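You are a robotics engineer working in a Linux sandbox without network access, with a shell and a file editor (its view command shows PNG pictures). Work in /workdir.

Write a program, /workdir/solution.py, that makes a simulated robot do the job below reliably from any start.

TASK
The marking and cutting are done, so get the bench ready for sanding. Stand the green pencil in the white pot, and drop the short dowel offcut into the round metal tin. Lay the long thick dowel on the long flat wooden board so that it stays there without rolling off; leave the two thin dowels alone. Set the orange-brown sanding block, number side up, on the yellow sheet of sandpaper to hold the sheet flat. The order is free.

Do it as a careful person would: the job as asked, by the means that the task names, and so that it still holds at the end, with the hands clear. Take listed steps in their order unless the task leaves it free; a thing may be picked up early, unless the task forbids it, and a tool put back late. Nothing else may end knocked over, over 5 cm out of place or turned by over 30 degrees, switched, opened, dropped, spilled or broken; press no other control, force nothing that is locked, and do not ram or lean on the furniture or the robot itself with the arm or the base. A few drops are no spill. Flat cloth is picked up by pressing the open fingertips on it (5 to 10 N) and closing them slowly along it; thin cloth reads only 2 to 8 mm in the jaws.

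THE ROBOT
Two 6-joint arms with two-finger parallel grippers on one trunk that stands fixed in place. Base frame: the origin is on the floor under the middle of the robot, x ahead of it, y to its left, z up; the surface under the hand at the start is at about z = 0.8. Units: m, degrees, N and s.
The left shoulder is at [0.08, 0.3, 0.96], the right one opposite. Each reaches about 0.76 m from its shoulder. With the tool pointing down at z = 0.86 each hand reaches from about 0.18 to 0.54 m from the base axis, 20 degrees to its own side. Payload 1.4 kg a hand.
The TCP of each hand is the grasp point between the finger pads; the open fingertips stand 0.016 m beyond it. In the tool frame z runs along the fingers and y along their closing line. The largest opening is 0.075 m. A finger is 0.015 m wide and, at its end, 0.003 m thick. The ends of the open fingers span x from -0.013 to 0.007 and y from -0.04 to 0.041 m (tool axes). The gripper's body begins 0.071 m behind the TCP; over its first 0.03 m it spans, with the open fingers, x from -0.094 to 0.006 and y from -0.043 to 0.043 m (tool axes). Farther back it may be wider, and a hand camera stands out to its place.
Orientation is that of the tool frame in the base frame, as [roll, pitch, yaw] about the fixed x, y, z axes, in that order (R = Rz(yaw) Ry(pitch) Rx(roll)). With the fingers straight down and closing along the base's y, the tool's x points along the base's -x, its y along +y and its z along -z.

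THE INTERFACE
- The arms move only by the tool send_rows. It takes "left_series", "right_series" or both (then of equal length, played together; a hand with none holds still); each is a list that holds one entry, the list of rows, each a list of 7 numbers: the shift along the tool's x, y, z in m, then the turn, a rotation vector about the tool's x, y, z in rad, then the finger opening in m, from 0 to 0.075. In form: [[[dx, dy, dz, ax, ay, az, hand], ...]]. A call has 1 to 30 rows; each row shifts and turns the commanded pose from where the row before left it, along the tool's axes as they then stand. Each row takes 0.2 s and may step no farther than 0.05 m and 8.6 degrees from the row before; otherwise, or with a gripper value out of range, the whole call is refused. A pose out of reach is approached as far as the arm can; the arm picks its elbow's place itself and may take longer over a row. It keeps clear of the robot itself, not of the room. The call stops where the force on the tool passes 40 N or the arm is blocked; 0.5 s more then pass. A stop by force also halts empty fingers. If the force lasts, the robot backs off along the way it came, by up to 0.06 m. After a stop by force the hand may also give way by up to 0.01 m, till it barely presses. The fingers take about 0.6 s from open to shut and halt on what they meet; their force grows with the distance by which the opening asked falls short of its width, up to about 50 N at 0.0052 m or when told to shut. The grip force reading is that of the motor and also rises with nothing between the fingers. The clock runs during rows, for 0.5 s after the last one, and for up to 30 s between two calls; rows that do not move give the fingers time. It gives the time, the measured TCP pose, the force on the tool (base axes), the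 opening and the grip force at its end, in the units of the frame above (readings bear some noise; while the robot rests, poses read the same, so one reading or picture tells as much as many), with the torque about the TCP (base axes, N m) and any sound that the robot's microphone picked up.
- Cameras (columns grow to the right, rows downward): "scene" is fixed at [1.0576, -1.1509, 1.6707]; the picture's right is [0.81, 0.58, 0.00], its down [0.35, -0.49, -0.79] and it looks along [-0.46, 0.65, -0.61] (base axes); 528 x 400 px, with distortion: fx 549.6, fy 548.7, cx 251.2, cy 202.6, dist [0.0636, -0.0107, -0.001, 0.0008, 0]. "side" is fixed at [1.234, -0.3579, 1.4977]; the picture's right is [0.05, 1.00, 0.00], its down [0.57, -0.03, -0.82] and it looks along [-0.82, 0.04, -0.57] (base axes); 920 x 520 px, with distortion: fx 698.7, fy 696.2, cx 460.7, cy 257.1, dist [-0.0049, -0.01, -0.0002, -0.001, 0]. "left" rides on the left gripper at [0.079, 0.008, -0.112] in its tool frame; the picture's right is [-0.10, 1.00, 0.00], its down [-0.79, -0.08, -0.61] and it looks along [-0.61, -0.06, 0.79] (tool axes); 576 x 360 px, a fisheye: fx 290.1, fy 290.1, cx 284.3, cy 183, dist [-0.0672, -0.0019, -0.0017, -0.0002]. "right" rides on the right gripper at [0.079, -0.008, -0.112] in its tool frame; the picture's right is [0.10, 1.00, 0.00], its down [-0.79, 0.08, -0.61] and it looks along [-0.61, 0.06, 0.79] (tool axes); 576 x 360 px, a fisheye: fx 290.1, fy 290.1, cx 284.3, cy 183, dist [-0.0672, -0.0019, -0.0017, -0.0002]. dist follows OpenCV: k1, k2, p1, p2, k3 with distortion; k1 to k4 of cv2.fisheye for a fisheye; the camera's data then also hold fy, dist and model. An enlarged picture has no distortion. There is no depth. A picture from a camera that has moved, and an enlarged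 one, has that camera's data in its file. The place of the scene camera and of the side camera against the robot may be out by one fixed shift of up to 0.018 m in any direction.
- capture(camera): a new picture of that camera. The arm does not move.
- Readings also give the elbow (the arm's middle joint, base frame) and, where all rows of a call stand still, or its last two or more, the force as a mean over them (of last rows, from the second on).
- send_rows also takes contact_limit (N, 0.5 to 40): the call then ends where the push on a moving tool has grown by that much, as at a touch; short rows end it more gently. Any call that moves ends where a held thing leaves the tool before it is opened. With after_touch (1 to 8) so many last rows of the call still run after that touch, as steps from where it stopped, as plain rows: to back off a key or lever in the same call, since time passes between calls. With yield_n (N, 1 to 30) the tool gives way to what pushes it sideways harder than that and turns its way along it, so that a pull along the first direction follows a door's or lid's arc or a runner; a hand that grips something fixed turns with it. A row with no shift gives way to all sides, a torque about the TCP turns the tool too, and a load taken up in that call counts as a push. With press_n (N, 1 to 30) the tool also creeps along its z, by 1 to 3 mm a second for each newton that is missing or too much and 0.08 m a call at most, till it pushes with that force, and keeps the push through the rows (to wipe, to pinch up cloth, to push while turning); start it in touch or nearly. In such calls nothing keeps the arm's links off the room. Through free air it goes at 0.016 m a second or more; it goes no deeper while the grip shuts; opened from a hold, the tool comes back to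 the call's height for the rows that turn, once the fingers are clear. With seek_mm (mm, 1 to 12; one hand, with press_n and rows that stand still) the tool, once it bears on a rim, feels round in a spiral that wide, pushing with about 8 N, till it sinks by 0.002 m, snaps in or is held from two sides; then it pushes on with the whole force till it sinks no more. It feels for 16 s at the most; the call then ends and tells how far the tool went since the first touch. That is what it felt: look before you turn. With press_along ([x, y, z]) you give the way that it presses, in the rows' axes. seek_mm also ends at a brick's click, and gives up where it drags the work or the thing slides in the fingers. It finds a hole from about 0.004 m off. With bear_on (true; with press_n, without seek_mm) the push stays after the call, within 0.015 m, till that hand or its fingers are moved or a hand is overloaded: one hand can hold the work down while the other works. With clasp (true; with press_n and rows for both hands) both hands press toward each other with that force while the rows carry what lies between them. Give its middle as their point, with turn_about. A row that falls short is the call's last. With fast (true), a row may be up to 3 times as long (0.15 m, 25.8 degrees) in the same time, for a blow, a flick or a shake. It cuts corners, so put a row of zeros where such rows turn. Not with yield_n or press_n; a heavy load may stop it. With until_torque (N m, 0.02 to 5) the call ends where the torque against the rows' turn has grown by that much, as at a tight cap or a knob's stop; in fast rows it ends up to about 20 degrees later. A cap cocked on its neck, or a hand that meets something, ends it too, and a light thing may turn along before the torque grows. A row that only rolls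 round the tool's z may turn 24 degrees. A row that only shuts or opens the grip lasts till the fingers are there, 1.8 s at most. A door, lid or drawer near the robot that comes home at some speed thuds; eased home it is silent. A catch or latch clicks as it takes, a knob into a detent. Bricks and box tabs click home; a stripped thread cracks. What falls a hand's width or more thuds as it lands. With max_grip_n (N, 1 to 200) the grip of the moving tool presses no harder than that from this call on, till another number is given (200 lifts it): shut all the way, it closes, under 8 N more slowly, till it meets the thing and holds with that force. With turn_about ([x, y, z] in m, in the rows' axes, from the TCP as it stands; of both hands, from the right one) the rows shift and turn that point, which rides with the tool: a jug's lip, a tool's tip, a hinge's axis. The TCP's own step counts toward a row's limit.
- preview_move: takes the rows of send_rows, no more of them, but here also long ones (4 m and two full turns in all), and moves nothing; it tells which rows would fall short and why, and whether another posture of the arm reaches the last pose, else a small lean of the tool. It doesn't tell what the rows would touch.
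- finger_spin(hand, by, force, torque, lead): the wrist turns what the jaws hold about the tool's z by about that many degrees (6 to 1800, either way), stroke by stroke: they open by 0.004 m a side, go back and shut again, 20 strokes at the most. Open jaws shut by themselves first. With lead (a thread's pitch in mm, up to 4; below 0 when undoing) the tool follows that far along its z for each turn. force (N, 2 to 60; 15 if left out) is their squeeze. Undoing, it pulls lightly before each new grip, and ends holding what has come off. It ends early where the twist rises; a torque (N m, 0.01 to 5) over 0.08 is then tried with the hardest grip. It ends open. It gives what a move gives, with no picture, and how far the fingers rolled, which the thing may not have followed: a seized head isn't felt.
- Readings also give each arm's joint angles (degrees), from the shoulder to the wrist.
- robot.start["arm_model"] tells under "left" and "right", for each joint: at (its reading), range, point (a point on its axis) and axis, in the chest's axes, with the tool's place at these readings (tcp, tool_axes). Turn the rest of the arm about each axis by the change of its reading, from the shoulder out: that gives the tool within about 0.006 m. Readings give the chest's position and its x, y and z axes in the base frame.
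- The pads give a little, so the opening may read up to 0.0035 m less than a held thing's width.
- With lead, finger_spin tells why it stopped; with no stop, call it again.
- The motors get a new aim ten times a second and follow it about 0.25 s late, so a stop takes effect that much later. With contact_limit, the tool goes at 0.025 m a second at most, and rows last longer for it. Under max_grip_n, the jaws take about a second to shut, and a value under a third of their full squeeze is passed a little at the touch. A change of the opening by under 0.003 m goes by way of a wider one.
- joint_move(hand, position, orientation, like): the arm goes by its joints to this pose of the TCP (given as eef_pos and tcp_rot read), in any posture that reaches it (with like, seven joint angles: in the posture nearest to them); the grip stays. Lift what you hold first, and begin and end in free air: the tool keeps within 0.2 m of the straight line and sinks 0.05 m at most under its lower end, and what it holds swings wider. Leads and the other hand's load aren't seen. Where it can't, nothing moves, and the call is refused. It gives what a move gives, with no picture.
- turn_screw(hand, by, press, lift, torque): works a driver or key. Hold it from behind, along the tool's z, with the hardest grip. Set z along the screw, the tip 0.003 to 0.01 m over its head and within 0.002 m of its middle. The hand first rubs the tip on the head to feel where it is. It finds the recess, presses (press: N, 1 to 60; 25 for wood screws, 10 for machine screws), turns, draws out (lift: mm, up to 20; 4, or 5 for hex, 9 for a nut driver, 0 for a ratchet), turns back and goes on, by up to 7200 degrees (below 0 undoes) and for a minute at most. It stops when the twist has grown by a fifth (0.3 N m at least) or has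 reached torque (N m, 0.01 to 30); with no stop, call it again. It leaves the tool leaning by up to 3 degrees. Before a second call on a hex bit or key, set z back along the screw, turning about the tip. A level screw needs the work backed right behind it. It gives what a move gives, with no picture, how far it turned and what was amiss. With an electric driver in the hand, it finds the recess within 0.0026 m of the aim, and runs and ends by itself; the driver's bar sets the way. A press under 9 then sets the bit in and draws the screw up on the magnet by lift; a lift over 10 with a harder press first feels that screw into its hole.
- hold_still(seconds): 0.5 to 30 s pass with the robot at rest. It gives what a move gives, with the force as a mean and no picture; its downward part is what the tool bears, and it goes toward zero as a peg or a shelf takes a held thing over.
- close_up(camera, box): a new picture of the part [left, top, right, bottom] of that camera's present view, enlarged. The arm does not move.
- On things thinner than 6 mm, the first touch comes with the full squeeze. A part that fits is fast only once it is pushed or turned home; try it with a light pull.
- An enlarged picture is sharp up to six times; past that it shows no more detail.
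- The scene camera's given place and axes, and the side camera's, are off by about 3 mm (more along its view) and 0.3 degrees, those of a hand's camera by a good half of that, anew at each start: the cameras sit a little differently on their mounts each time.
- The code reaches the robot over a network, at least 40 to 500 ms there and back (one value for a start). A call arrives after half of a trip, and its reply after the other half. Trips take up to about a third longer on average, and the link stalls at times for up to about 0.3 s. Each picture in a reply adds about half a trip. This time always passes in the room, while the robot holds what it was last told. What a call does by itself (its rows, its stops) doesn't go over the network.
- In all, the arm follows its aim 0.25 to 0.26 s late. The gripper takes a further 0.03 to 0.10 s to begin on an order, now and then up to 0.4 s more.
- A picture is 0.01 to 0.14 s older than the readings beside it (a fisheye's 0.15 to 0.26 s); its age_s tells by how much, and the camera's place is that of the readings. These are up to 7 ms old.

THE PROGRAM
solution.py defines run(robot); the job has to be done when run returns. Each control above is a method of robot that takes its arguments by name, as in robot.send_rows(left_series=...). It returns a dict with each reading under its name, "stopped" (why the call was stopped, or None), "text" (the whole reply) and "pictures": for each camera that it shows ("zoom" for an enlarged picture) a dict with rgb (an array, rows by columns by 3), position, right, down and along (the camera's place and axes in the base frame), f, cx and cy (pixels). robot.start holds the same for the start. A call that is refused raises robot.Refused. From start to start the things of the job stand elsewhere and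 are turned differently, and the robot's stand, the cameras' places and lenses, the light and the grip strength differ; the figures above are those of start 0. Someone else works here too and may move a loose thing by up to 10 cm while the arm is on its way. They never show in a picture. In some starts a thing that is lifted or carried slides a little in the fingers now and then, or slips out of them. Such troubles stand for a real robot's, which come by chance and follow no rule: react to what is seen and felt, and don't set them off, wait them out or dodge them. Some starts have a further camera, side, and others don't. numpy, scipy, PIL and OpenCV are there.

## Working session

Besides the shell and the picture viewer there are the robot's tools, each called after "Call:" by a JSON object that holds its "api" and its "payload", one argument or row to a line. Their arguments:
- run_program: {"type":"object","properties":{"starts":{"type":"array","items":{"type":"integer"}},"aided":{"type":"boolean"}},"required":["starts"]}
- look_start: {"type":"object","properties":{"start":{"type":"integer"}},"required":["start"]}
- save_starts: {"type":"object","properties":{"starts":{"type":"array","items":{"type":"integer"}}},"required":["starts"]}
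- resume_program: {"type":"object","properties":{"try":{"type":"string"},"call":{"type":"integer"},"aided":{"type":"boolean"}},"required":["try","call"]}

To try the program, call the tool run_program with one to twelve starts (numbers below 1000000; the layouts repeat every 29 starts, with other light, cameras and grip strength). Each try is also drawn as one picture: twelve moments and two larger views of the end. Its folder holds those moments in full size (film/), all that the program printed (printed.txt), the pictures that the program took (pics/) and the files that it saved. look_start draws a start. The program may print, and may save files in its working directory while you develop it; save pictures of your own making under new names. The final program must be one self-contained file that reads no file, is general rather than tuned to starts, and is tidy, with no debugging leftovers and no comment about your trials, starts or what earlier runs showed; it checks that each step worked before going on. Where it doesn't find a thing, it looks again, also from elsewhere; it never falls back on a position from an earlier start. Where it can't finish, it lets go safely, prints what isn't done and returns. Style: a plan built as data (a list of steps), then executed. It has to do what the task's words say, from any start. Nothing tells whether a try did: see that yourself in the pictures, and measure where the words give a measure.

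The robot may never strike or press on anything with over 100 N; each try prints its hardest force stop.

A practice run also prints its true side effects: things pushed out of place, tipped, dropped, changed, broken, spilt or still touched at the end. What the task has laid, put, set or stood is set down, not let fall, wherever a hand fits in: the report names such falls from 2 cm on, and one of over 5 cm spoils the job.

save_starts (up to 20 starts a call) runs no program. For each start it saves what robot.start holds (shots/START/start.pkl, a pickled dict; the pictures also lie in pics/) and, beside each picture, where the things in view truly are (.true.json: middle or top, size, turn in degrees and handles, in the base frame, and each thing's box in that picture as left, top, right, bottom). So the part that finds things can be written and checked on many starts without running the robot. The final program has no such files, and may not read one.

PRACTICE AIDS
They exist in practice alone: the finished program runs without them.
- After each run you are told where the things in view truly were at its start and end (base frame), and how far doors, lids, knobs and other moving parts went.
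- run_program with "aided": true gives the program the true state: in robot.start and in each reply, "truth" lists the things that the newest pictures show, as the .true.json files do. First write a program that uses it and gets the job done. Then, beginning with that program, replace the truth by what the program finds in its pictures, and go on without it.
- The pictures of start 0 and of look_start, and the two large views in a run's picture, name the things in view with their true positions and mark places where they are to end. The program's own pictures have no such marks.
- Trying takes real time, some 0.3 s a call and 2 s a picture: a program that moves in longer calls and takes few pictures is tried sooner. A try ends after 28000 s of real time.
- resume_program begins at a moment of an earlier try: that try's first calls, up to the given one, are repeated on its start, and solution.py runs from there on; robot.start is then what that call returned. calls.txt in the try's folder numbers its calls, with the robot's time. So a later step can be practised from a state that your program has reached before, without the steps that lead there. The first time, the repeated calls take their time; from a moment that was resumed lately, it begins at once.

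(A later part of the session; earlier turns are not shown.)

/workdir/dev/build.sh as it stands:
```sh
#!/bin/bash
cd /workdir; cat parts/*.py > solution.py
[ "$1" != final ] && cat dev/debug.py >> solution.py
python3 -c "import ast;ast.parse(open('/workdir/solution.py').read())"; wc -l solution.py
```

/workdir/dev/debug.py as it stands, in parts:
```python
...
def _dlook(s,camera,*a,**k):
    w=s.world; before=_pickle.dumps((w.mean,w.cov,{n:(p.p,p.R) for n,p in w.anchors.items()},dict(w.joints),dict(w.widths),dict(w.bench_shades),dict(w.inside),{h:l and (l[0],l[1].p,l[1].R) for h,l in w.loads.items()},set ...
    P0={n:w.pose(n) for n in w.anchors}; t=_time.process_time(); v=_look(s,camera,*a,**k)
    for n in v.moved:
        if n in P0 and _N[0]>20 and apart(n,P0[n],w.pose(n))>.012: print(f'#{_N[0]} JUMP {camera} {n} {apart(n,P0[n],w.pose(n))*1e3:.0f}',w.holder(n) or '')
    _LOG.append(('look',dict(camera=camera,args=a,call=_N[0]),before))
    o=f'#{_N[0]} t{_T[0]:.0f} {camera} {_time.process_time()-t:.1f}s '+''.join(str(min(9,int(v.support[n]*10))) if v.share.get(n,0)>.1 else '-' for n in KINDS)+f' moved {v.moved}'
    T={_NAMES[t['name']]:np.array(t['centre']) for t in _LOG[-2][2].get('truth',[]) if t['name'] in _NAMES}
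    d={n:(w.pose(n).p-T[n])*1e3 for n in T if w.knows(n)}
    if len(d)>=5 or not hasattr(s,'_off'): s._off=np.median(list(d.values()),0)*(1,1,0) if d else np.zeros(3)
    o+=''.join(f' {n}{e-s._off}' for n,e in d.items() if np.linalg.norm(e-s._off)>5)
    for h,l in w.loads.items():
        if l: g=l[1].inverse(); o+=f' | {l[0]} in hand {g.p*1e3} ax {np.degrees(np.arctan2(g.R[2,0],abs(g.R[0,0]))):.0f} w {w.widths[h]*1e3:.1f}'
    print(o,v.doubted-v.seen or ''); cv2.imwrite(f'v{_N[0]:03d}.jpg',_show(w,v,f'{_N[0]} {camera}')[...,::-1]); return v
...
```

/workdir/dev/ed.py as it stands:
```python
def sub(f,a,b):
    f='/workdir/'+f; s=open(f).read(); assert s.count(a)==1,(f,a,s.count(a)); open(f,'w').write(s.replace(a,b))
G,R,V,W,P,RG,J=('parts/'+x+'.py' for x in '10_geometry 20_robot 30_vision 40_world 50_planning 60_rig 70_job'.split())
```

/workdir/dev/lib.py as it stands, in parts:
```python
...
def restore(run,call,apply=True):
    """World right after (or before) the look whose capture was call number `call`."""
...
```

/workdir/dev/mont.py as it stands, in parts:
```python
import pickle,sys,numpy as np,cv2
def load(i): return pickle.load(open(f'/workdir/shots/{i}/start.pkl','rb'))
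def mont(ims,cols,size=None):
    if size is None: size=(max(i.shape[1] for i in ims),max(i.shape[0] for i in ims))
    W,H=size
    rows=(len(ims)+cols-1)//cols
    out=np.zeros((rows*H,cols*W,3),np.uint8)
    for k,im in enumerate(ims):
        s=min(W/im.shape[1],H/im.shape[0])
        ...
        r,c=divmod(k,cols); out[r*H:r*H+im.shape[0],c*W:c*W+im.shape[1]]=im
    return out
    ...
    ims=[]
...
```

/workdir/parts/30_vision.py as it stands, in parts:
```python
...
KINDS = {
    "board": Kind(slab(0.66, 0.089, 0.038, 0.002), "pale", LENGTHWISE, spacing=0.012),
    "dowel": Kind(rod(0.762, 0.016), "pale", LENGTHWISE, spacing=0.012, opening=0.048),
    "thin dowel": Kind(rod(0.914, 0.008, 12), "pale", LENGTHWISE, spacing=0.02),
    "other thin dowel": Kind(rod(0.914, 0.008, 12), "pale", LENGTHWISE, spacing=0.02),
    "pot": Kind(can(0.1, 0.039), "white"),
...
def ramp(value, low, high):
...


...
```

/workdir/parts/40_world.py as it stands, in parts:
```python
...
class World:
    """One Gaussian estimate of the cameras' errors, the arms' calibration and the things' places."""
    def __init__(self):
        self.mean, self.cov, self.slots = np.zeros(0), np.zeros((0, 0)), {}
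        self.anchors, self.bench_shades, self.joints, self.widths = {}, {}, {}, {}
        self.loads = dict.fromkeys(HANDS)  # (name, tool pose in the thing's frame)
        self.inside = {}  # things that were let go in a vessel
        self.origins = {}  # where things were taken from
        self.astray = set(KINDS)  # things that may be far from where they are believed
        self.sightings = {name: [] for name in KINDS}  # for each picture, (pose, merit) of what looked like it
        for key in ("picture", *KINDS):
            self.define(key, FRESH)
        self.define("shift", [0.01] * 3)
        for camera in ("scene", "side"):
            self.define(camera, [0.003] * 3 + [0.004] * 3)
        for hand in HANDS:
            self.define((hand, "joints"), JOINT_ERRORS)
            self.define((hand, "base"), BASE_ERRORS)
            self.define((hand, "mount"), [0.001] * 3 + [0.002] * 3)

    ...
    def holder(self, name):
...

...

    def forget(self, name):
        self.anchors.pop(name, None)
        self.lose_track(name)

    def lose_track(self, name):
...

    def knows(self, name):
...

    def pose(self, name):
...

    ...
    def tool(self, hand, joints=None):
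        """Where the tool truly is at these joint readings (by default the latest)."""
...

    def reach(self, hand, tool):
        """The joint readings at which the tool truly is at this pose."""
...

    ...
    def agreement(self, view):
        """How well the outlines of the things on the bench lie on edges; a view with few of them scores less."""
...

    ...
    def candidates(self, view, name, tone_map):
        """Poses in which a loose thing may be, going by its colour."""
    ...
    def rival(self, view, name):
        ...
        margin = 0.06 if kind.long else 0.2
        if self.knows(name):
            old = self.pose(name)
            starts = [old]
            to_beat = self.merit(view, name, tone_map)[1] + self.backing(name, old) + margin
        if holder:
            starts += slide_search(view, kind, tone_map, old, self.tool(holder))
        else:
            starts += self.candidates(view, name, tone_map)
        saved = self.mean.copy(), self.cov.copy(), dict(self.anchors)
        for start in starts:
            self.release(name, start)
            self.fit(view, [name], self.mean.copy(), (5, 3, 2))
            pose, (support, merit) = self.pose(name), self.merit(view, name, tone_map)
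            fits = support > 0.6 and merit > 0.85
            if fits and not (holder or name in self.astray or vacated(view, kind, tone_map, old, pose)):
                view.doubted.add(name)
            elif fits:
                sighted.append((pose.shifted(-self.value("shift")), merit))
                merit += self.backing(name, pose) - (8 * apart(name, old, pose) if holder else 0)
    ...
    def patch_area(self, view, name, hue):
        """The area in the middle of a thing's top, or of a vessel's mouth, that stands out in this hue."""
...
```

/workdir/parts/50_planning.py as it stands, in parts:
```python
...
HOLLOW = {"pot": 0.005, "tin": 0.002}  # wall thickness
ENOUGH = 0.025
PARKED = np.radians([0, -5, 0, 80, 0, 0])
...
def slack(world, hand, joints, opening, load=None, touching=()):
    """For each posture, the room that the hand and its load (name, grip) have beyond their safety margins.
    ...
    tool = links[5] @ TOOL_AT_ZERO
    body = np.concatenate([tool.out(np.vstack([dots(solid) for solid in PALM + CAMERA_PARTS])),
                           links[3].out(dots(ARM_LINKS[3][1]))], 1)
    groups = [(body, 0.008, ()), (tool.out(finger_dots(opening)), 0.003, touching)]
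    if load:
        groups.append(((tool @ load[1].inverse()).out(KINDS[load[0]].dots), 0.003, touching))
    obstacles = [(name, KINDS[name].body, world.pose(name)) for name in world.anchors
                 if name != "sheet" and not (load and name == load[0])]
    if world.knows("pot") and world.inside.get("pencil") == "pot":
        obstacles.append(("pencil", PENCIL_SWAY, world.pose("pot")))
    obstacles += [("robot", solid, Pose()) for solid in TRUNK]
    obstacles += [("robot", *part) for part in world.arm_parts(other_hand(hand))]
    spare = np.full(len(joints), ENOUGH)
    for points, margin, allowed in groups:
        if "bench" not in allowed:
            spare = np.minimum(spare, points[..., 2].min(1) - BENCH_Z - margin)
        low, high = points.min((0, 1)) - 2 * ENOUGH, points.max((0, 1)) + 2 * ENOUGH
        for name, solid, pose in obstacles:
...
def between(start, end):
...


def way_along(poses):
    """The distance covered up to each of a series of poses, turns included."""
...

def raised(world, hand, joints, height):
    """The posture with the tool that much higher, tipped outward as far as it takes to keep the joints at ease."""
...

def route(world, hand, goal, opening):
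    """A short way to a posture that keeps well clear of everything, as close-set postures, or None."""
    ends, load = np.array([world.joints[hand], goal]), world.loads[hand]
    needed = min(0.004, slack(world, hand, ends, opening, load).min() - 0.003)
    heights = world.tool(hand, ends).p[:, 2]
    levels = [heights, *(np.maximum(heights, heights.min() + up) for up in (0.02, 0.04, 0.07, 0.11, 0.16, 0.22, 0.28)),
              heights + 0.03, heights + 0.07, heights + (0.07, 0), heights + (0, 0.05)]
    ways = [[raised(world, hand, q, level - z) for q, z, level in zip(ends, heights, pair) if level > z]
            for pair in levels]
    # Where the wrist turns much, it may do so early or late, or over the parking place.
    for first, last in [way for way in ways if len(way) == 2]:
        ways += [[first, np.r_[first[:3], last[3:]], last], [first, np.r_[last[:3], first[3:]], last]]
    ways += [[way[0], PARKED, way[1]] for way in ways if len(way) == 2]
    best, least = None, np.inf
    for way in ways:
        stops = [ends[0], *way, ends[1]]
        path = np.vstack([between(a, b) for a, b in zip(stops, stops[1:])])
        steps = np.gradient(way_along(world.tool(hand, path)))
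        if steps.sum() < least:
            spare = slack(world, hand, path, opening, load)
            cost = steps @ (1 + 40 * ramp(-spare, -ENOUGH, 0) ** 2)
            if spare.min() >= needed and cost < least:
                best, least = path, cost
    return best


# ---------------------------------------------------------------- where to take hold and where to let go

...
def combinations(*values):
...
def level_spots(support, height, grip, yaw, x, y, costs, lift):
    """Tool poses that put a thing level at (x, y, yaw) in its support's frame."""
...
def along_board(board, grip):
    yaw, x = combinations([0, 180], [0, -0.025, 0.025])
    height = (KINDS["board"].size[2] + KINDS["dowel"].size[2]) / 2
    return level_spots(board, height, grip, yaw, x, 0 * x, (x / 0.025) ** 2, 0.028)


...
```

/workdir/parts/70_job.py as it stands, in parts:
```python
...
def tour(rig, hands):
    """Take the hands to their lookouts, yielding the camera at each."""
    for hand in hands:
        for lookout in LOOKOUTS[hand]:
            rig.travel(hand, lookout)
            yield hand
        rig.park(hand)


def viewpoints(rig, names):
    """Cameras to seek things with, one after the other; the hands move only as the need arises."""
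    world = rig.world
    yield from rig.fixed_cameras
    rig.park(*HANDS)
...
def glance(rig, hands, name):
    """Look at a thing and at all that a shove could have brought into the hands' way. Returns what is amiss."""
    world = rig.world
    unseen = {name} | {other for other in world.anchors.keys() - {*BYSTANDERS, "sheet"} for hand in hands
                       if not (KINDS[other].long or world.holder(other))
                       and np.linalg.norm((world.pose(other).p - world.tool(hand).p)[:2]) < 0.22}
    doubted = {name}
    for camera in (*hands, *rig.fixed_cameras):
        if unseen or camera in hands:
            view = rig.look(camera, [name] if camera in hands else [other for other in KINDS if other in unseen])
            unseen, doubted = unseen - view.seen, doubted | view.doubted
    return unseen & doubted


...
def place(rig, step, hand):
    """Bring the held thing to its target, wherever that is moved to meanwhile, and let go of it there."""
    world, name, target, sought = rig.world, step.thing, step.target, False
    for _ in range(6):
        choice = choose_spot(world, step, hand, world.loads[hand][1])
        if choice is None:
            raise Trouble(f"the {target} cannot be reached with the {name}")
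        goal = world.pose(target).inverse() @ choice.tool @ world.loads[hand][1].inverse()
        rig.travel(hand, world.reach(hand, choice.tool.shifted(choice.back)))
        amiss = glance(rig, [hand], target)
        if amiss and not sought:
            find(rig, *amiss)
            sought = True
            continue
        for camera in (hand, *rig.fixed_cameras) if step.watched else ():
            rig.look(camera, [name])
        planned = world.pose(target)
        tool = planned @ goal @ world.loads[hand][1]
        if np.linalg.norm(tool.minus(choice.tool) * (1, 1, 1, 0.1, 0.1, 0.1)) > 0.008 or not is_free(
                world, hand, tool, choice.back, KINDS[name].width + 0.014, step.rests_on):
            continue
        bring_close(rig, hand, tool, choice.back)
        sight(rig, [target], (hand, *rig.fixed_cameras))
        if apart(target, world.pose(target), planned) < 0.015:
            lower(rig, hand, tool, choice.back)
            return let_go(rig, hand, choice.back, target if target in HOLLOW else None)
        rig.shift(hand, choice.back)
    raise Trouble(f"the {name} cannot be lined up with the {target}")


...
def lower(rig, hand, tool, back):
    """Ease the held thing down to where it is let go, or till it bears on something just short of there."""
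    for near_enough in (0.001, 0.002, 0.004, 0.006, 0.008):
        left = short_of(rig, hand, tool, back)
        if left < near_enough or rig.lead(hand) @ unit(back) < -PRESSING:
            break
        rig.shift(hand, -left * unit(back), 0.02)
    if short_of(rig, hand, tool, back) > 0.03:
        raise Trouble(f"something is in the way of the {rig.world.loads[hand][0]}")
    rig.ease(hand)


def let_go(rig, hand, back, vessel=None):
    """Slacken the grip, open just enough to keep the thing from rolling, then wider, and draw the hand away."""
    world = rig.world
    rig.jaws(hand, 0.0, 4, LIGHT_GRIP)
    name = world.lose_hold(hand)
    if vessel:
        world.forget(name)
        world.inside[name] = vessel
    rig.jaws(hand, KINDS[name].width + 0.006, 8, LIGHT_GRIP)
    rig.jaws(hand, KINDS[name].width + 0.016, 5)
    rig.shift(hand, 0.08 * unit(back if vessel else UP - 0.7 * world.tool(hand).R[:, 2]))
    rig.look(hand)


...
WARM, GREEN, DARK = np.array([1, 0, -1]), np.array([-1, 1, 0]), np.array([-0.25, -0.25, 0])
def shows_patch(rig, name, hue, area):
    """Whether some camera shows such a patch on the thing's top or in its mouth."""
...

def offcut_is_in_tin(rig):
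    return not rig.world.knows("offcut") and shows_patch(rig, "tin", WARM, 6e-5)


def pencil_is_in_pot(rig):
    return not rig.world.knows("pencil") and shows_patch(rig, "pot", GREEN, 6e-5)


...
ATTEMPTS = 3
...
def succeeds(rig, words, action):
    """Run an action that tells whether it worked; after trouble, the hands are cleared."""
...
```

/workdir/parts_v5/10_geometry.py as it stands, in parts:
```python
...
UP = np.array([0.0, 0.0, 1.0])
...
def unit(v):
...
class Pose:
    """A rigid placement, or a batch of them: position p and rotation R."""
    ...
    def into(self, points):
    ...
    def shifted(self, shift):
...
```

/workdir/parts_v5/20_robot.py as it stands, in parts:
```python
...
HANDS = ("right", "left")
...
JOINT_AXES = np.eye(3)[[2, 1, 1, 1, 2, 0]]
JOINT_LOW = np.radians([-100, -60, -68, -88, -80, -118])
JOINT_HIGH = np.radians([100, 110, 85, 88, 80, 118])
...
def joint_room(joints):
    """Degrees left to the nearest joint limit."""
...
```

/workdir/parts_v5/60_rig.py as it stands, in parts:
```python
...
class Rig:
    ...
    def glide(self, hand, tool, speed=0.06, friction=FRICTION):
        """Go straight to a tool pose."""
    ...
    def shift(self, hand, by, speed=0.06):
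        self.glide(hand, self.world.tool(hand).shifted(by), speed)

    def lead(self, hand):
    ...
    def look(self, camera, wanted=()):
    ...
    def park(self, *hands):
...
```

```bash
cd /workdir/dev && export OPENBLAS_NUM_THREADS=1 && cp -r ../parts ../parts_v6 && grep -n "free way" ../runs/022_start222/trace.txt | head; tail -60 ../runs/022_start222/trace.txt | cut -c1-170
```

```text
186:While trying to stand the pencil in the pot: there is no free way for the right hand
187:While clearing the right hand: there is no free way for the right hand
188:While clearing the right hand: there is no free way for the right hand
192:While trying to stand the pencil in the pot: there is no free way for the right hand
193:While clearing the right hand: there is no free way for the right hand
194:While clearing the right hand: there is no free way for the right hand
198:While trying to stand the pencil in the pot: there is no free way for the right hand
199:While clearing the right hand: there is no free way for the right hand
200:While clearing the right hand: there is no free way for the right hand
222:While trying to stand the pencil in the pot: there is no free way for the right hand
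While trying to lay the thick dowel on the board: there is no free way for the right hand
While clearing the right hand: there is no free way for the right hand
While clearing the right hand: there is no free way for the right hand
#237 find ['dowel', 'board']
#238 t422 scene 1.1s 999-9999--- moved [] 
#239 jaws 48 -> 47.6 grip 0.2 moved [ 0.  -0.   0.3]
While trying to lay the thick dowel on the board: there is no free way for the right hand
While clearing the right hand: there is no free way for the right hand
While clearing the right hand: there is no free way for the right hand
#239 find ['dowel', 'board']
#240 t427 scene 1.0s 999-9999--- moved [] 
#241 jaws 48 -> 47.6 grip 0.1 moved [0.1 0.3 0.3]
While trying to lay the thick dowel on the board: there is no free way for the right hand
While clearing the right hand: there is no free way for the right hand
While clearing the right hand: there is no free way for the right hand
#241 find ['pencil', 'pot']
#242 t432 scene 0.7s 999-9999--- moved [] 
#243 t432 side 0.5s 999-7999--- moved [] 
While trying to stand the pencil in the pot: there is no free way for the right hand
While clearing the right hand: there is no free way for the right hand
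While clearing the right hand: there is no free way for the right hand
#243 find ['pencil', 'pot']
#244 t432 scene 0.7s 999-9999--- moved [] 
#245 t432 side 0.6s 999-7999--- moved [] 
While trying to stand the pencil in the pot: there is no free way for the right hand
While clearing the right hand: there is no free way for the right hand
While clearing the right hand: there is no free way for the right hand
#245 find ['pencil', 'pot']
#246 t432 scene 0.7s 999-9999--- moved [] 
#247 t432 side 0.6s 999-7999--- moved [] 
While trying to stand the pencil in the pot: there is no free way for the right hand
While clearing the right hand: there is no free way for the right hand
While clearing the right hand: there is no free way for the right hand
#248 find ['dowel', 'board']
#249 t448 scene 1.4s 999-9999--- moved [] 
#250 find ['dowel', 'board']
#251 t452 scene 1.4s 999-9999--- moved [] 
251 check dowel_lies_on_board False in 4 calls
#252 t452 scene 0.4s 999-9999--- moved [] 
#252 patch tin 0
#253 t452 side 0.6s 999-7999--- moved [] 
#253 patch tin 572
#253 check offcut_is_in_tin True in 2 calls
#254 find ['block', 'sheet']
#255 t458 scene 0.8s 999-9999--- moved [] 
#256 find ['block', 'sheet']
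#257 t461 scene 0.8s 999-9999--- moved [] 
#258 t461 scene 0.7s 999-9999--- moved [] 
#258 patch block 292
#258 check block_lies_on_sheet True in 5 calls
#259 t461 scene 0.6s 999-9999--- moved [] 
#259 patch pot 56
#260 t461 side 0.6s 999-7999--- moved [] 
#260 patch pot 60
While trying to stand the pencil in the pot: there is no free way for the right hand
While clearing the right hand: there is no free way for the right hand
While clearing the right hand: there is no free way for the right hand
While clearing the right hand: there is no free way for the right hand
While clearing the right hand: there is no free way for the right hand
Not done: lay the thick dowel on the board; stand the pencil in the pot
```

```bash
cd /workdir/dev && export OPENBLAS_NUM_THREADS=1 && sed -n 170,187p ../runs/022_start222/trace.txt | cut -c1-170; cat > t_dl.py <<'E'
from lib import *
w,v,pic,e,r=restore('022_start222',int(sys.argv[1]))
hand='right'
q=w.joints[hand]; print(np.degrees(q), w.tool(hand).p*1e3, w.tool(hand).R[:,2], w.pose('pot').p*1e3, w.inside)
print('slack',slack(w,hand,np.array([q,PARKED]),0.024)*1e3)
for up in (.02,.04,.07,.11):
    g=raised(w,hand,q,up); path=between(q,g); print(up,np.degrees(g),w.tool(hand,g).p*1e3,slack(w,hand,path,.024)*1e3)
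print(slack(w,hand,between(q,PARKED),.024)*1e3)
t=w.tool(hand)
for d in (.02,.04,.08):
    g=w.reach(hand,t.shifted(-d*t.R[:,2])); print('back',d,slack(w,hand,between(q,g),.024)*1e3)
E
python3 t_dl.py $(sed -n 170,186p ../runs/022_start222/trace.txt | grep " right " | grep moved | tail -1 | cut -d' ' -f1 | tr -d '#')
```

```text
#175 t303 right 0.3s -93--4995-- moved [] pencil[-5.2 -4.2  0.7] | pencil in hand [ 50.7  -0.9 -13.7] ax 30 w 5.9 {'thin dowel'}
#176 travel right to [ 584.9 -405.5  935. ] err [ 0.6 -0.4 -4.3]
#178 travel right to [ 631.1 -712.  1068.3] err [1.8 1.2 4. ]
#179 t314 right 0.3s --------5-- moved [] pencil[ 0.9 -3.4 -4.3] | pencil in hand [ 50.8  -0.7 -13.5] ax 30 w 5.9 
#180 t314 scene 0.7s 999-99999-- moved [] pencil[ 0.2 -3.4 -4.1] | pencil in hand [ 50.2  -0.8 -14.6] ax 30 w 5.9 
#181 t314 right 0.2s --------4-- moved [] pencil[ 0.2 -3.4 -4.1] | pencil in hand [ 50.2  -0.8 -14.6] ax 30 w 5.9 
#182 t314 scene 0.6s 999-99999-- moved [] pencil[-0.  -3.5 -4. ] | pencil in hand [ 50.1  -0.7 -14.9] ax 30 w 5.9 
#183 t314 side 0.7s 999-79999-- moved ['pencil'] | pencil in hand [ 46.4   0.2 -18.5] ax 30 w 5.9 
#184 settle x1 to [ 638.1 -712.3 1065.4] err [-0.5 -1.1 -5.9] first [-0.5 -1.1 -5.9] lead [-1.1 -1.1 -4. ] F [-5.3  5.8  0.2]
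#185 settle x1 to [ 608.6 -712.3  955.2] err [1.6 0.6 5.7] first [1.6 0.6 5.7] lead [ -4.6  -1.1 -11.8] F [0.1 0.  2.3]
#186 t324 right 0.2s ----6------ moved [] pencil[-6.1 -2.5 -1.8] | pencil in hand [ 46.4   0.2 -18.5] ax 30 w 5.9 
#188 lower x2 err [ 1.5  1.5 -2.1]
#189 jaws 0 -> 6.6 grip 9.4 moved [-0.1 -0.4  0.3]
#190 jaws 14 -> 13.6 grip 0.0 moved [ 0.2 -0.3  1.3]
#191 jaws 24 -> 23.4 grip 0.1 moved [-0.1 -0.1 -0. ]
#193 t335 right 0.1s ----------- moved [] 
While trying to stand the pencil in the pot: there is no free way for the right hand
While clearing the right hand: there is no free way for the right hand
[-44.8  71.4 -42.5 -47.5  42.8  18.2] [ 627.1 -712.2 1008.5] [1.  0.  0.3] [ 587.8 -712.9  850. ] {'offcut': 'tin', 'pencil': 'pot'}
slack [-9.8 25. ]
0.02 [-44.8  69.4 -43.1 -44.9  42.8  18.2] [ 627.1 -712.2 1028.5] [ -9.8 -14.5 -16.7]
0.04 [-44.8  67.7 -44.4 -41.9  42.8  18.2] [ 627.1 -712.2 1048.5] [ -9.8 -14.6 -16.9 -19.1 -24.2]
0.07 [-44.8  65.9 -47.7 -36.8  42.8  18.2] [ 627.1 -712.2 1078.5] [ -9.8 -14.8 -17.2 -19.9 -25.2 -28.2 -21.5 -18.3]
0.11 [-44.8  66.8 -55.1 -34.7  42.6  19. ] [ 627.1 -712.2 1118.5] [ -9.8 -14.1 -20.3 -28.3 -29.2 -21.5 -16.2  -5.8   4.8]
[ -9.8 -14.2 -16.9 -18.3 -17.4 -18.8 -19.8 -17.8 -16.1 -14.2 -12.   -9.7  -6.9  -3.2   1.    5.9  12.8  17.6  22.2  25.   25.   25.   25.   25.   25.   25.   25.   25.   25.   25.   25.   25.   25.   25.   25.   25.
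  25.   25.   25.   25.   25.   25.   25.   25.   25.   25.   25.   25.   25.   25.   25.   25.   25.   25.   25.   25.   25.   25.   25.   25.   25.   25.   25.   25.   25.   25.   25.   25.   25.   25.   25.   25.
  25.   25.   25.   25. ]
back 0.02 [-9.8 -8.6 -6.  -2.9 -1.7 -1.3 -1.7]
back 0.04 [-9.8 -8.5 -4.9 -1.9 -1.4 -1.9 -1.6 -1.7 -1.9 -1.2 -1.6]
back 0.08 [-9.8 -8.  -3.7 -2.3 -1.9 -2.4 -2.8 -2.3 -2.4 -3.1 -2.6 -2.  -2.3 -2.7 -2.1 -1.8 -1.8 -0.7]
```

```bash
cd /workdir/dev && export OPENBLAS_NUM_THREADS=1 && cat > /tmp/e.py <<'E'
from ed import *
# A
sub(R,"JOINT_LOW = np.radians([-100, -60, -68,","JOINT_LOW = np.radians([-100, -60, -62,")
sub(RG,'''        self.glide(hand, self.world.tool(hand).shifted(by), speed)
''','''        """Go straight by that much, or as far as the joints allow."""
        line = self.world.tool(hand).shifted(np.outer(np.linspace(0, 1, 15), by))
        room = joint_room(self.world.reach(hand, line))
        allowed = np.minimum.accumulate(room) >= min(0, room[0])
        self.glide(hand, Pose(line.p[allowed][-1], line.R), speed)
''')
sub(J,"        rig.shift(hand, -left * unit(back), 0.02)\n","        rig.glide(hand, rig.world.tool(hand).shifted(-left * unit(back)), 0.02)\n")
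# B
sub(P,'''    yaw, x = combinations([0, 180], [0, -0.025, 0.025])
''','''    x = np.array([0, -0.025, 0.025])
''')
sub(P,"return level_spots(board, height, grip, yaw, x, 0 * x,","return level_spots(board, height, grip, 0 * x, x, 0 * x,")
# C
sub(W,'''            starts += self.candidates(view, name, tone_map)
''','''            starts += self.candidates(view, name, tone_map)
            if kind.long and view.camera in HANDS and name not in self.astray:  # its ends are out of sight
                starts = [start.shifted(start.R[:, 0] * start.into(old.p)[0]) for start in starts]
''')
sub(J,'''        if unseen or camera in hands:
            view = rig.look(camera, [name] if camera in hands else [other for other in KINDS if other in unseen])
            unseen, doubted = unseen - view.seen, doubted | view.doubted
''','''        if unseen or camera in hands:
            view = rig.look(camera, [name] if camera in hands else [other for other in KINDS if other in unseen])
            unseen -= {other for other in view.seen if not (camera in hands and KINDS[other].long)}
            doubted |= view.doubted
''')
# E
s=open('/workdir/'+P).read()
a=s.index('def route(');b=s.index('# ---------------------------------------------------------------- where to take hold')
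s=s[:a]+'''def detours(world, hand, start, goal):
    """Series of postures that lead from one to another: directly, or over things at several heights."""
    heights = world.tool(hand, np.array([start, goal])).p[:, 2]
    levels = [heights, *(np.maximum(heights, heights.min() + up) for up in (0.02, 0.04, 0.07, 0.11, 0.16, 0.22, 0.28)),
              heights + 0.03, heights + 0.07, heights + (0.07, 0), heights + (0, 0.05)]
    ways = [[raised(world, hand, end, level - z) for end, z, level in zip((start, goal), heights, pair) if level > z]
            for pair in levels]
    # Where the wrist turns much, it may do so early or late, or over the parking place.
    for first, last in [way for way in ways if len(way) == 2]:
        ways += [[first, np.r_[first[:3], last[3:]], last], [first, np.r_[last[:3], first[3:]], last]]
    ways += [[way[0], PARKED, way[1]] for way in ways if len(way) == 2]
    return [[start, *way, goal] for way in ways]


def route(world, hand, goal, opening):
    """A short way to a posture that keeps well clear of everything, as close-set postures, or None.

    Where there is none, an empty hand first draws back along its fingers, and then also gives up some margin."""
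    start, tool, load = world.joints[hand], world.tool(hand), world.loads[hand]
    needed = min(0.004, slack(world, hand, np.array([start, goal]), opening, load).min() - 0.003)
    best, least = None, np.inf
    for retreat, leeway in [(0.0, 0.0)] if load else [(0.0, 0.0), (0.06, 0.0), (0.03, 0.01)]:
        first = np.clip(world.reach(hand, tool.shifted(-retreat * tool.R[:, 2])), JOINT_LOW, JOINT_HIGH)
        for stops in detours(world, hand, first, goal) if best is None else ():
            path = np.vstack([between(a, b) for a, b in zip([start, *stops], stops)])
            steps = np.gradient(way_along(world.tool(hand, path)))
            if steps.sum() < least:
                spare = slack(world, hand, path, opening, load)
                cost = steps @ (1 + 40 * ramp(-spare, -ENOUGH, 0) ** 2)
                if spare.min() >= needed - leeway and cost < least:
                    best, least = path, cost
    return best


'''+s[b:]
open('/workdir/'+P,'w').write(s)
# D
sub(J,'''def offcut_is_in_tin(rig):
    return not rig.world.knows("offcut") and shows_patch(rig, "tin", WARM, 6e-5)


def pencil_is_in_pot(rig):
    return not rig.world.knows("pencil") and shows_patch(rig, "pot", GREEN, 6e-5)
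''','''def is_inside(rig, name, vessel, hue):
    """Whether a thing that has left the bench shows in the vessel's mouth."""
    inside = name in rig.world.astray and shows_patch(rig, vessel, hue, 6e-5)
    if inside:
        rig.world.put_inside(name, vessel)
    return inside


def offcut_is_in_tin(rig):
    return is_inside(rig, "offcut", "tin", WARM)


def pencil_is_in_pot(rig):
    return is_inside(rig, "pencil", "pot", GREEN)
''')
sub(W,'''    def forget(self, name):
        self.anchors.pop(name, None)
        self.lose_track(name)
''','''    def put_inside(self, name, vessel):
        self.anchors.pop(name, None)
        self.inside[name] = vessel
        self.lose_track(name)
''')
sub(J,'''        world.forget(name)
        world.inside[name] = vessel
''','''        world.put_inside(name, vessel)
''')
sub(J,'''        rig.park(hand)
        return step.check(rig)

    return any(succeeds(rig, step.words, attempt) for _ in range(ATTEMPTS))
''','''        rig.park(hand)

    for _ in range(ATTEMPTS):
        succeeds(rig, step.words, attempt)
        if succeeds(rig, step.words, step.check):
            break
''')
E
python3 /tmp/e.py; grep -n "forget" ../parts/*.py *.py | head; cat >> t_dl.py <<'E'
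p=route(w,hand,PARKED,.024); print(slack(w,hand,p,.024)*1e3); print(w.tool(hand,p).p[::5]*1e3)
E
python3 t_dl.py 193 | tail -28
```

```text
../parts/40_world.py:74:    def forget(self, name):
../parts/70_job.py:235:        world.forget(name)
t_mc.py:34:                if c: left.remove(st); w.forget(st.thing); w.inside[st.thing]=st.target
t_mc2.py:7:        w,d=make(seed%29,name if seed!=12 else 'pot',np.random.default_rng(seed)); w.forget('pencil'); c=choose_grip(w,PLAN[1]); o.append(f'{seed}:'+(desc(w,c)+f' r{np.degrees(np.arcsin(c.tool.R[2,1])):.0f}' if c else 'NONE'))
t_over.py:21:        if st.target in HOLLOW: w.forget(st.thing); w.inside[st.thing]=st.target
t_plan.py:21:            w.forget(st.thing); w.inside[st.thing]=st.target
[-44.8  71.4 -42.5 -47.5  42.8  18.2] [ 627.1 -712.2 1008.5] [1.  0.  0.3] [ 587.8 -712.9  850. ] {'offcut': 'tin', 'pencil': 'pot'}
slack [-9.8 25. ]
0.02 [-44.8  69.4 -43.1 -44.9  42.8  18.2] [ 627.1 -712.2 1028.5] [ -9.8 -14.5 -16.7]
0.04 [-44.8  67.7 -44.4 -41.9  42.8  18.2] [ 627.1 -712.2 1048.5] [ -9.8 -14.6 -16.9 -19.1 -24.2]
0.07 [-44.8  65.9 -47.7 -36.8  42.8  18.2] [ 627.1 -712.2 1078.5] [ -9.8 -14.8 -17.2 -19.9 -25.2 -28.2 -21.5 -18.3]
0.11 [-44.8  66.8 -55.1 -34.7  42.6  19. ] [ 627.1 -712.2 1118.5] [ -9.8 -14.1 -20.3 -28.3 -29.2 -21.5 -16.2  -5.8   4.8]
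[ -9.8 -14.2 -16.9 -18.3 -17.4 -18.8 -19.8 -17.8 -16.1 -14.2 -12.   -9.7  -6.9  -3.2   1.    5.9  12.8  17.6  22.2  25.   25.   25.   25.   25.   25.   25.   25.   25.   25.   25.   25.   25.   25.   25.   25.   25.
  25.   25.   25.   25.   25.   25.   25.   25.   25.   25.   25.   25.   25.   25.   25.   25.   25.   25.   25.   25.   25.   25.   25.   25.   25.   25.   25.   25.   25.   25.   25.   25.   25.   25.   25.   25.
  25.   25.   25.   25. ]
back 0.02 [-9.8 -8.6 -6.  -2.9 -1.7 -1.3 -1.7]
back 0.04 [-9.8 -8.5 -4.9 -1.9 -1.4 -1.9 -1.6 -1.7 -1.9 -1.2 -1.6]
back 0.08 [-9.8 -8.  -3.7 -2.3 -1.9 -2.4 -2.8 -2.3 -2.4 -3.1 -2.6 -2.  -2.3 -2.7 -2.1 -1.8 -1.8 -0.7]Traceback (most recent call last):
  File "/tmp/e.py", line 1, in <module>
    from ed import *
ModuleNotFoundError: No module named 'ed'
Traceback (most recent call last):
  File "/workdir/dev/t_dl.py", line 12, in <module>
    p=route(w,hand,PARKED,.024); print(slack(w,hand,p,.024)*1e3); print(w.tool(hand,p).p[::5]*1e3)
                                       ~~~~~^^^^^^^^^^^^^^^
  File "/workdir/parts/50_planning.py", line 41, in slack
    links = world.links(hand, joints)
  File "/workdir/parts/40_world.py", line 103, in links
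    return [self.base(hand) @ link for link in link_poses(joints + self.value((hand, "joints")))]
                                                          ~~~~~~~^~~~~~~~~~~~~~~~~~~~~~~~~~~~~~
TypeError: unsupported operand type(s) for +: 'NoneType' and 'float'
```

```bash
cd /workdir/dev && export OPENBLAS_NUM_THREADS=1 && PYTHONPATH=. python3 /tmp/e.py; sed -i 's/w.forget(st.thing); w.inside\[st.thing\]=st.target/w.put_inside(st.thing,st.target)/; s/w.forget(.pencil.)/w.put_inside("pencil","pot")/' t_*.py; python3 t_dl.py 193 | tail -22
```

```text
 25.  25.  25.  25.  25.  25.  25.  25.  25.  25.  25.  25.  25.  25.  25.  25.  25.  25. ]
[[ 627.1 -712.2 1008.5]
 [ 606.1 -714.8 1002.2]
 [ 583.4 -714.4  996.2]
 [ 570.  -713.7 1003.7]
 [ 571.3 -715.2 1058.6]
 [ 569.2 -712.7 1102.8]
 [ 587.2 -686.  1112.1]
 [ 600.9 -656.4 1118.8]
 [ 609.9 -624.5 1123.1]
 [ 613.6 -590.8 1125.3]
 [ 611.7 -555.9 1125.7]
 [ 604.  -520.5 1124.5]
 [ 590.4 -485.4 1122.2]
 [ 570.8 -451.3 1119. ]
 [ 545.5 -419.1 1115.4]
 [ 514.9 -389.6 1111.7]
 [ 479.3 -363.4 1108.2]
 [ 439.5 -341.3 1105.4]
 [ 396.2 -323.9 1103.4]
 [ 350.3 -311.6 1102.6]
 [ 312.3 -305.7 1102.8]]
```

```bash
cd /workdir/dev && export OPENBLAS_NUM_THREADS=1 && cat > /tmp/e.py <<'E'
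from ed import *
sub(W,'''    def put_inside(self, name, vessel):
        self.anchors.pop(name, None)
        self.inside[name] = vessel
''','''    def forget(self, name):
        self.anchors.pop(name, None)
''')
sub(W,'''        self.inside = {}  # things that were let go in a vessel
''','')
sub(P,'''    if world.knows("pot") and world.inside.get("pencil") == "pot":
''','''    if world.knows("pot") and not world.knows("pencil"):
''')
sub(J,"        rig.world.put_inside(name, vessel)\n","        rig.world.forget(name)\n")
sub(J,'''    if vessel:
        world.put_inside(name, vessel)
''','''    if in_vessel:
        world.forget(name)
''')
sub(J,"def let_go(rig, hand, back, vessel=None):","def let_go(rig, hand, back, in_vessel=False):")
sub(J,"unit(back if vessel else UP","unit(back if in_vessel else UP")
sub(J,"return let_go(rig, hand, choice.back, target if target in HOLLOW else None)","return let_go(rig, hand, choice.back, target in HOLLOW)")
sub('dev/debug.py',"dict(w.inside)","{}")
E
PYTHONPATH=. python3 /tmp/e.py; sed -i 's/w.put_inside(st.thing,st.target)/w.forget(st.thing)/; s/w.put_inside("pencil","pot")/w.forget("pencil")/' t_*.py; ./build.sh; cat t_survey.py; cat t_plan.py; python3 t_plan.py "range(29)" 0 2>&1 | cut -c1-200 | tail -32
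```

```text
1822 solution.py
# replay the survey of logged runs: python t_survey.py GLOB [noside]
from lib import *
skip=sys.argv[2:]
for d in sorted(glob.glob(f'/workdir/runs/{sys.argv[1]}/log.pkl')):
    L=pickle.load(open(d,'rb')); w=World(); n=0; t=time.time(); i=int(d.split('start')[1].split('/')[0]); o=''; ims=[]
    for e in L:
        if e[0]!='look' and 'right_eef_pos' in e[2]: feed(w,e[2])
        if e[0]=='capture':
            n+=1; c=e[1]['camera']
            if n>7: break
            if c in skip: continue
            P={k:w.pose(k) for k in w.anchors}
            v=w.observe(c,e[2]['pictures'][c],[k for k in KINDS if (k in w.astray or KINDS[k].long) and (c not in HANDS or k not in BYSTANDERS)]); ims.append(show(w,v,robot=False,label=f'{i} {n} {c}'))
            o+=''.join(f' {c[:2]}:{k}:{apart(k,P[k],w.pose(k))*1e3:.0f}' for k in v.moved if k in P and 'thin' not in k and apart(k,P[k],w.pose(k))>.02)
    T=starttruth(i); d0=T['sheet'].p
    th=sorted(tuple(np.round((w.pose(k).p-d0)[:2]*1e3)) for k in w.anchors if 'thin' in k)
    print(i,f'{time.time()-t:.0f}s',' '.join(x for x in errs(w,T).replace('!!! ','!!!|').split('|')) if '!!!' in errs(w,T) or 'MISS' in errs(w,T) else 'ok',o,[(int(a),int(b)) for a,b in th],flush=True)
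    save(f'/workdir/viz/s{i}{len(skip)}.png',mont(ims,3,(576,360)))
from lib import *
def desc(w,c):
    q=np.degrees(w.reach(c.hand,c.tool)); z=c.tool.R[:,2]
    return f'{c.hand[0]} c{c.cost:.0f} t{np.degrees(np.arccos(-z[2].clip(-1,1))):.0f} r{np.degrees(np.arcsin(c.tool.R[2,1])):.0f}'
for i in eval(sys.argv[1]):
    w=World(); T=starttruth(i)
    for n,p in T.items(): w.put(n,p.shifted([float(sys.argv[2]),0,0]))
    w.put('thin dowel',flat_pose(T['sheet'].p[0]+.177+float(sys.argv[2]),T['sheet'].p[1]-.13,.808,90))
    for h in HANDS: w.joints[h]=PARKED; w.widths[h]=OPEN
    o='';t=time.time()
    for st in PLAN:
        c=choose_grip(w,st)
        if not c or c.cost>AWKWARD:
            o+=st.thing+(f' {desc(w,c)}' if c else ' NONE'); d=st.slides and choose_clasp(w,st,c)
            if d: P=d.motion[-1]@w.pose('block'); o+=f' push {[desc(w,p) for p in d.pokes.values()]} to {P.p[:2]*1e3} {heading(P.R[:,0])%180:.0f} > '; w.put(st.thing,P); c=choose_grip(w,st)
        if not c: continue
        g=w.pose(st.thing).inverse()@c.tool; s=choose_spot(w,st,c.hand,g)
        if c.cost>5 or o.endswith('> '): o+=f'{st.thing} {desc(w,c)} > {desc(w,s)[2:]} | '
        w.put(st.thing,s.tool@g.inverse())
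        if st.target in HOLLOW:
            w.forget(st.thing)
            vs=views_onto(w.pose(st.target).p+UP*KINDS[st.target].size[2]/2).ranked(w,'right',OPEN)
            if not vs or vs[0][0]>5: o+=f' view {st.target} {vs and round(vs[0][0],1)} '
    if o: print(i,o,f'{time.time()-t:.0f}s',flush=True)
5 block l c7 t48 r0 > c5 t48 r0 |  2s
6 block NONE push ['r c3 t45 r30', 'l c3 t45 r-30'] to [594.   7.] 74 > block r c2 t48 r0 > c0 t48 r0 |  3s
11 pencil r c9 t30 r0pencil r c9 t30 r0 > c8 t60 r-22 |  4s
18 block r c6 t52 r-5 > c1 t52 r-5 |  1s
```

```bash
cd /workdir/dev && export OPENBLAS_NUM_THREADS=1 && cat > t_fp.py <<'E'
# patch areas of empty vessels, and recalibrations, over logged looks
from lib import *
_re=World.recalibrate
def re(s,v,prior,a):
    m=s.mean.copy(); t0=s.tool(v.camera); _re(s,v,prior,a)
    if not np.allclose(m,s.mean): print(f' [RECAL #{CALL} {a:.2f}>{s.agreement(v):.2f} d{np.linalg.norm(s.tool(v.camera).p-t0.p)*1e3:.0f}]',end='')
    N[0]+=1
World.recalibrate=re
for d in sorted(sum((glob.glob(f'/workdir/runs/{g}*/log.pkl') for g in sys.argv[1:]),[])):
    run=d.split('/')[3]; L=pickle.load(open(d,'rb')); best={'tin':(0,0),'pot':(0,0)}; N=[0]; print(run,end='')
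    for e in L:
        if e[0]=='look':
            CALL=e[1]['call']; st=pickle.loads(e[2])
            w,v,*_=restore(run,CALL)
            for thing,ves,hue in(('offcut','tin',WARM),('pencil','pot',GREEN)):
                if w.knows(thing) and not w.holder(thing) and ves in v.seen: best[ves]=max(best[ves],(round(w.patch_area(v,ves,hue)*1e6),CALL))
    print(' ',best,'recal tried',N[0],flush=True)
E
(python3 t_fp.py 022 019 > fp.txt 2>&1 &) ; sleep 1; echo ok
```

```text
ok
```

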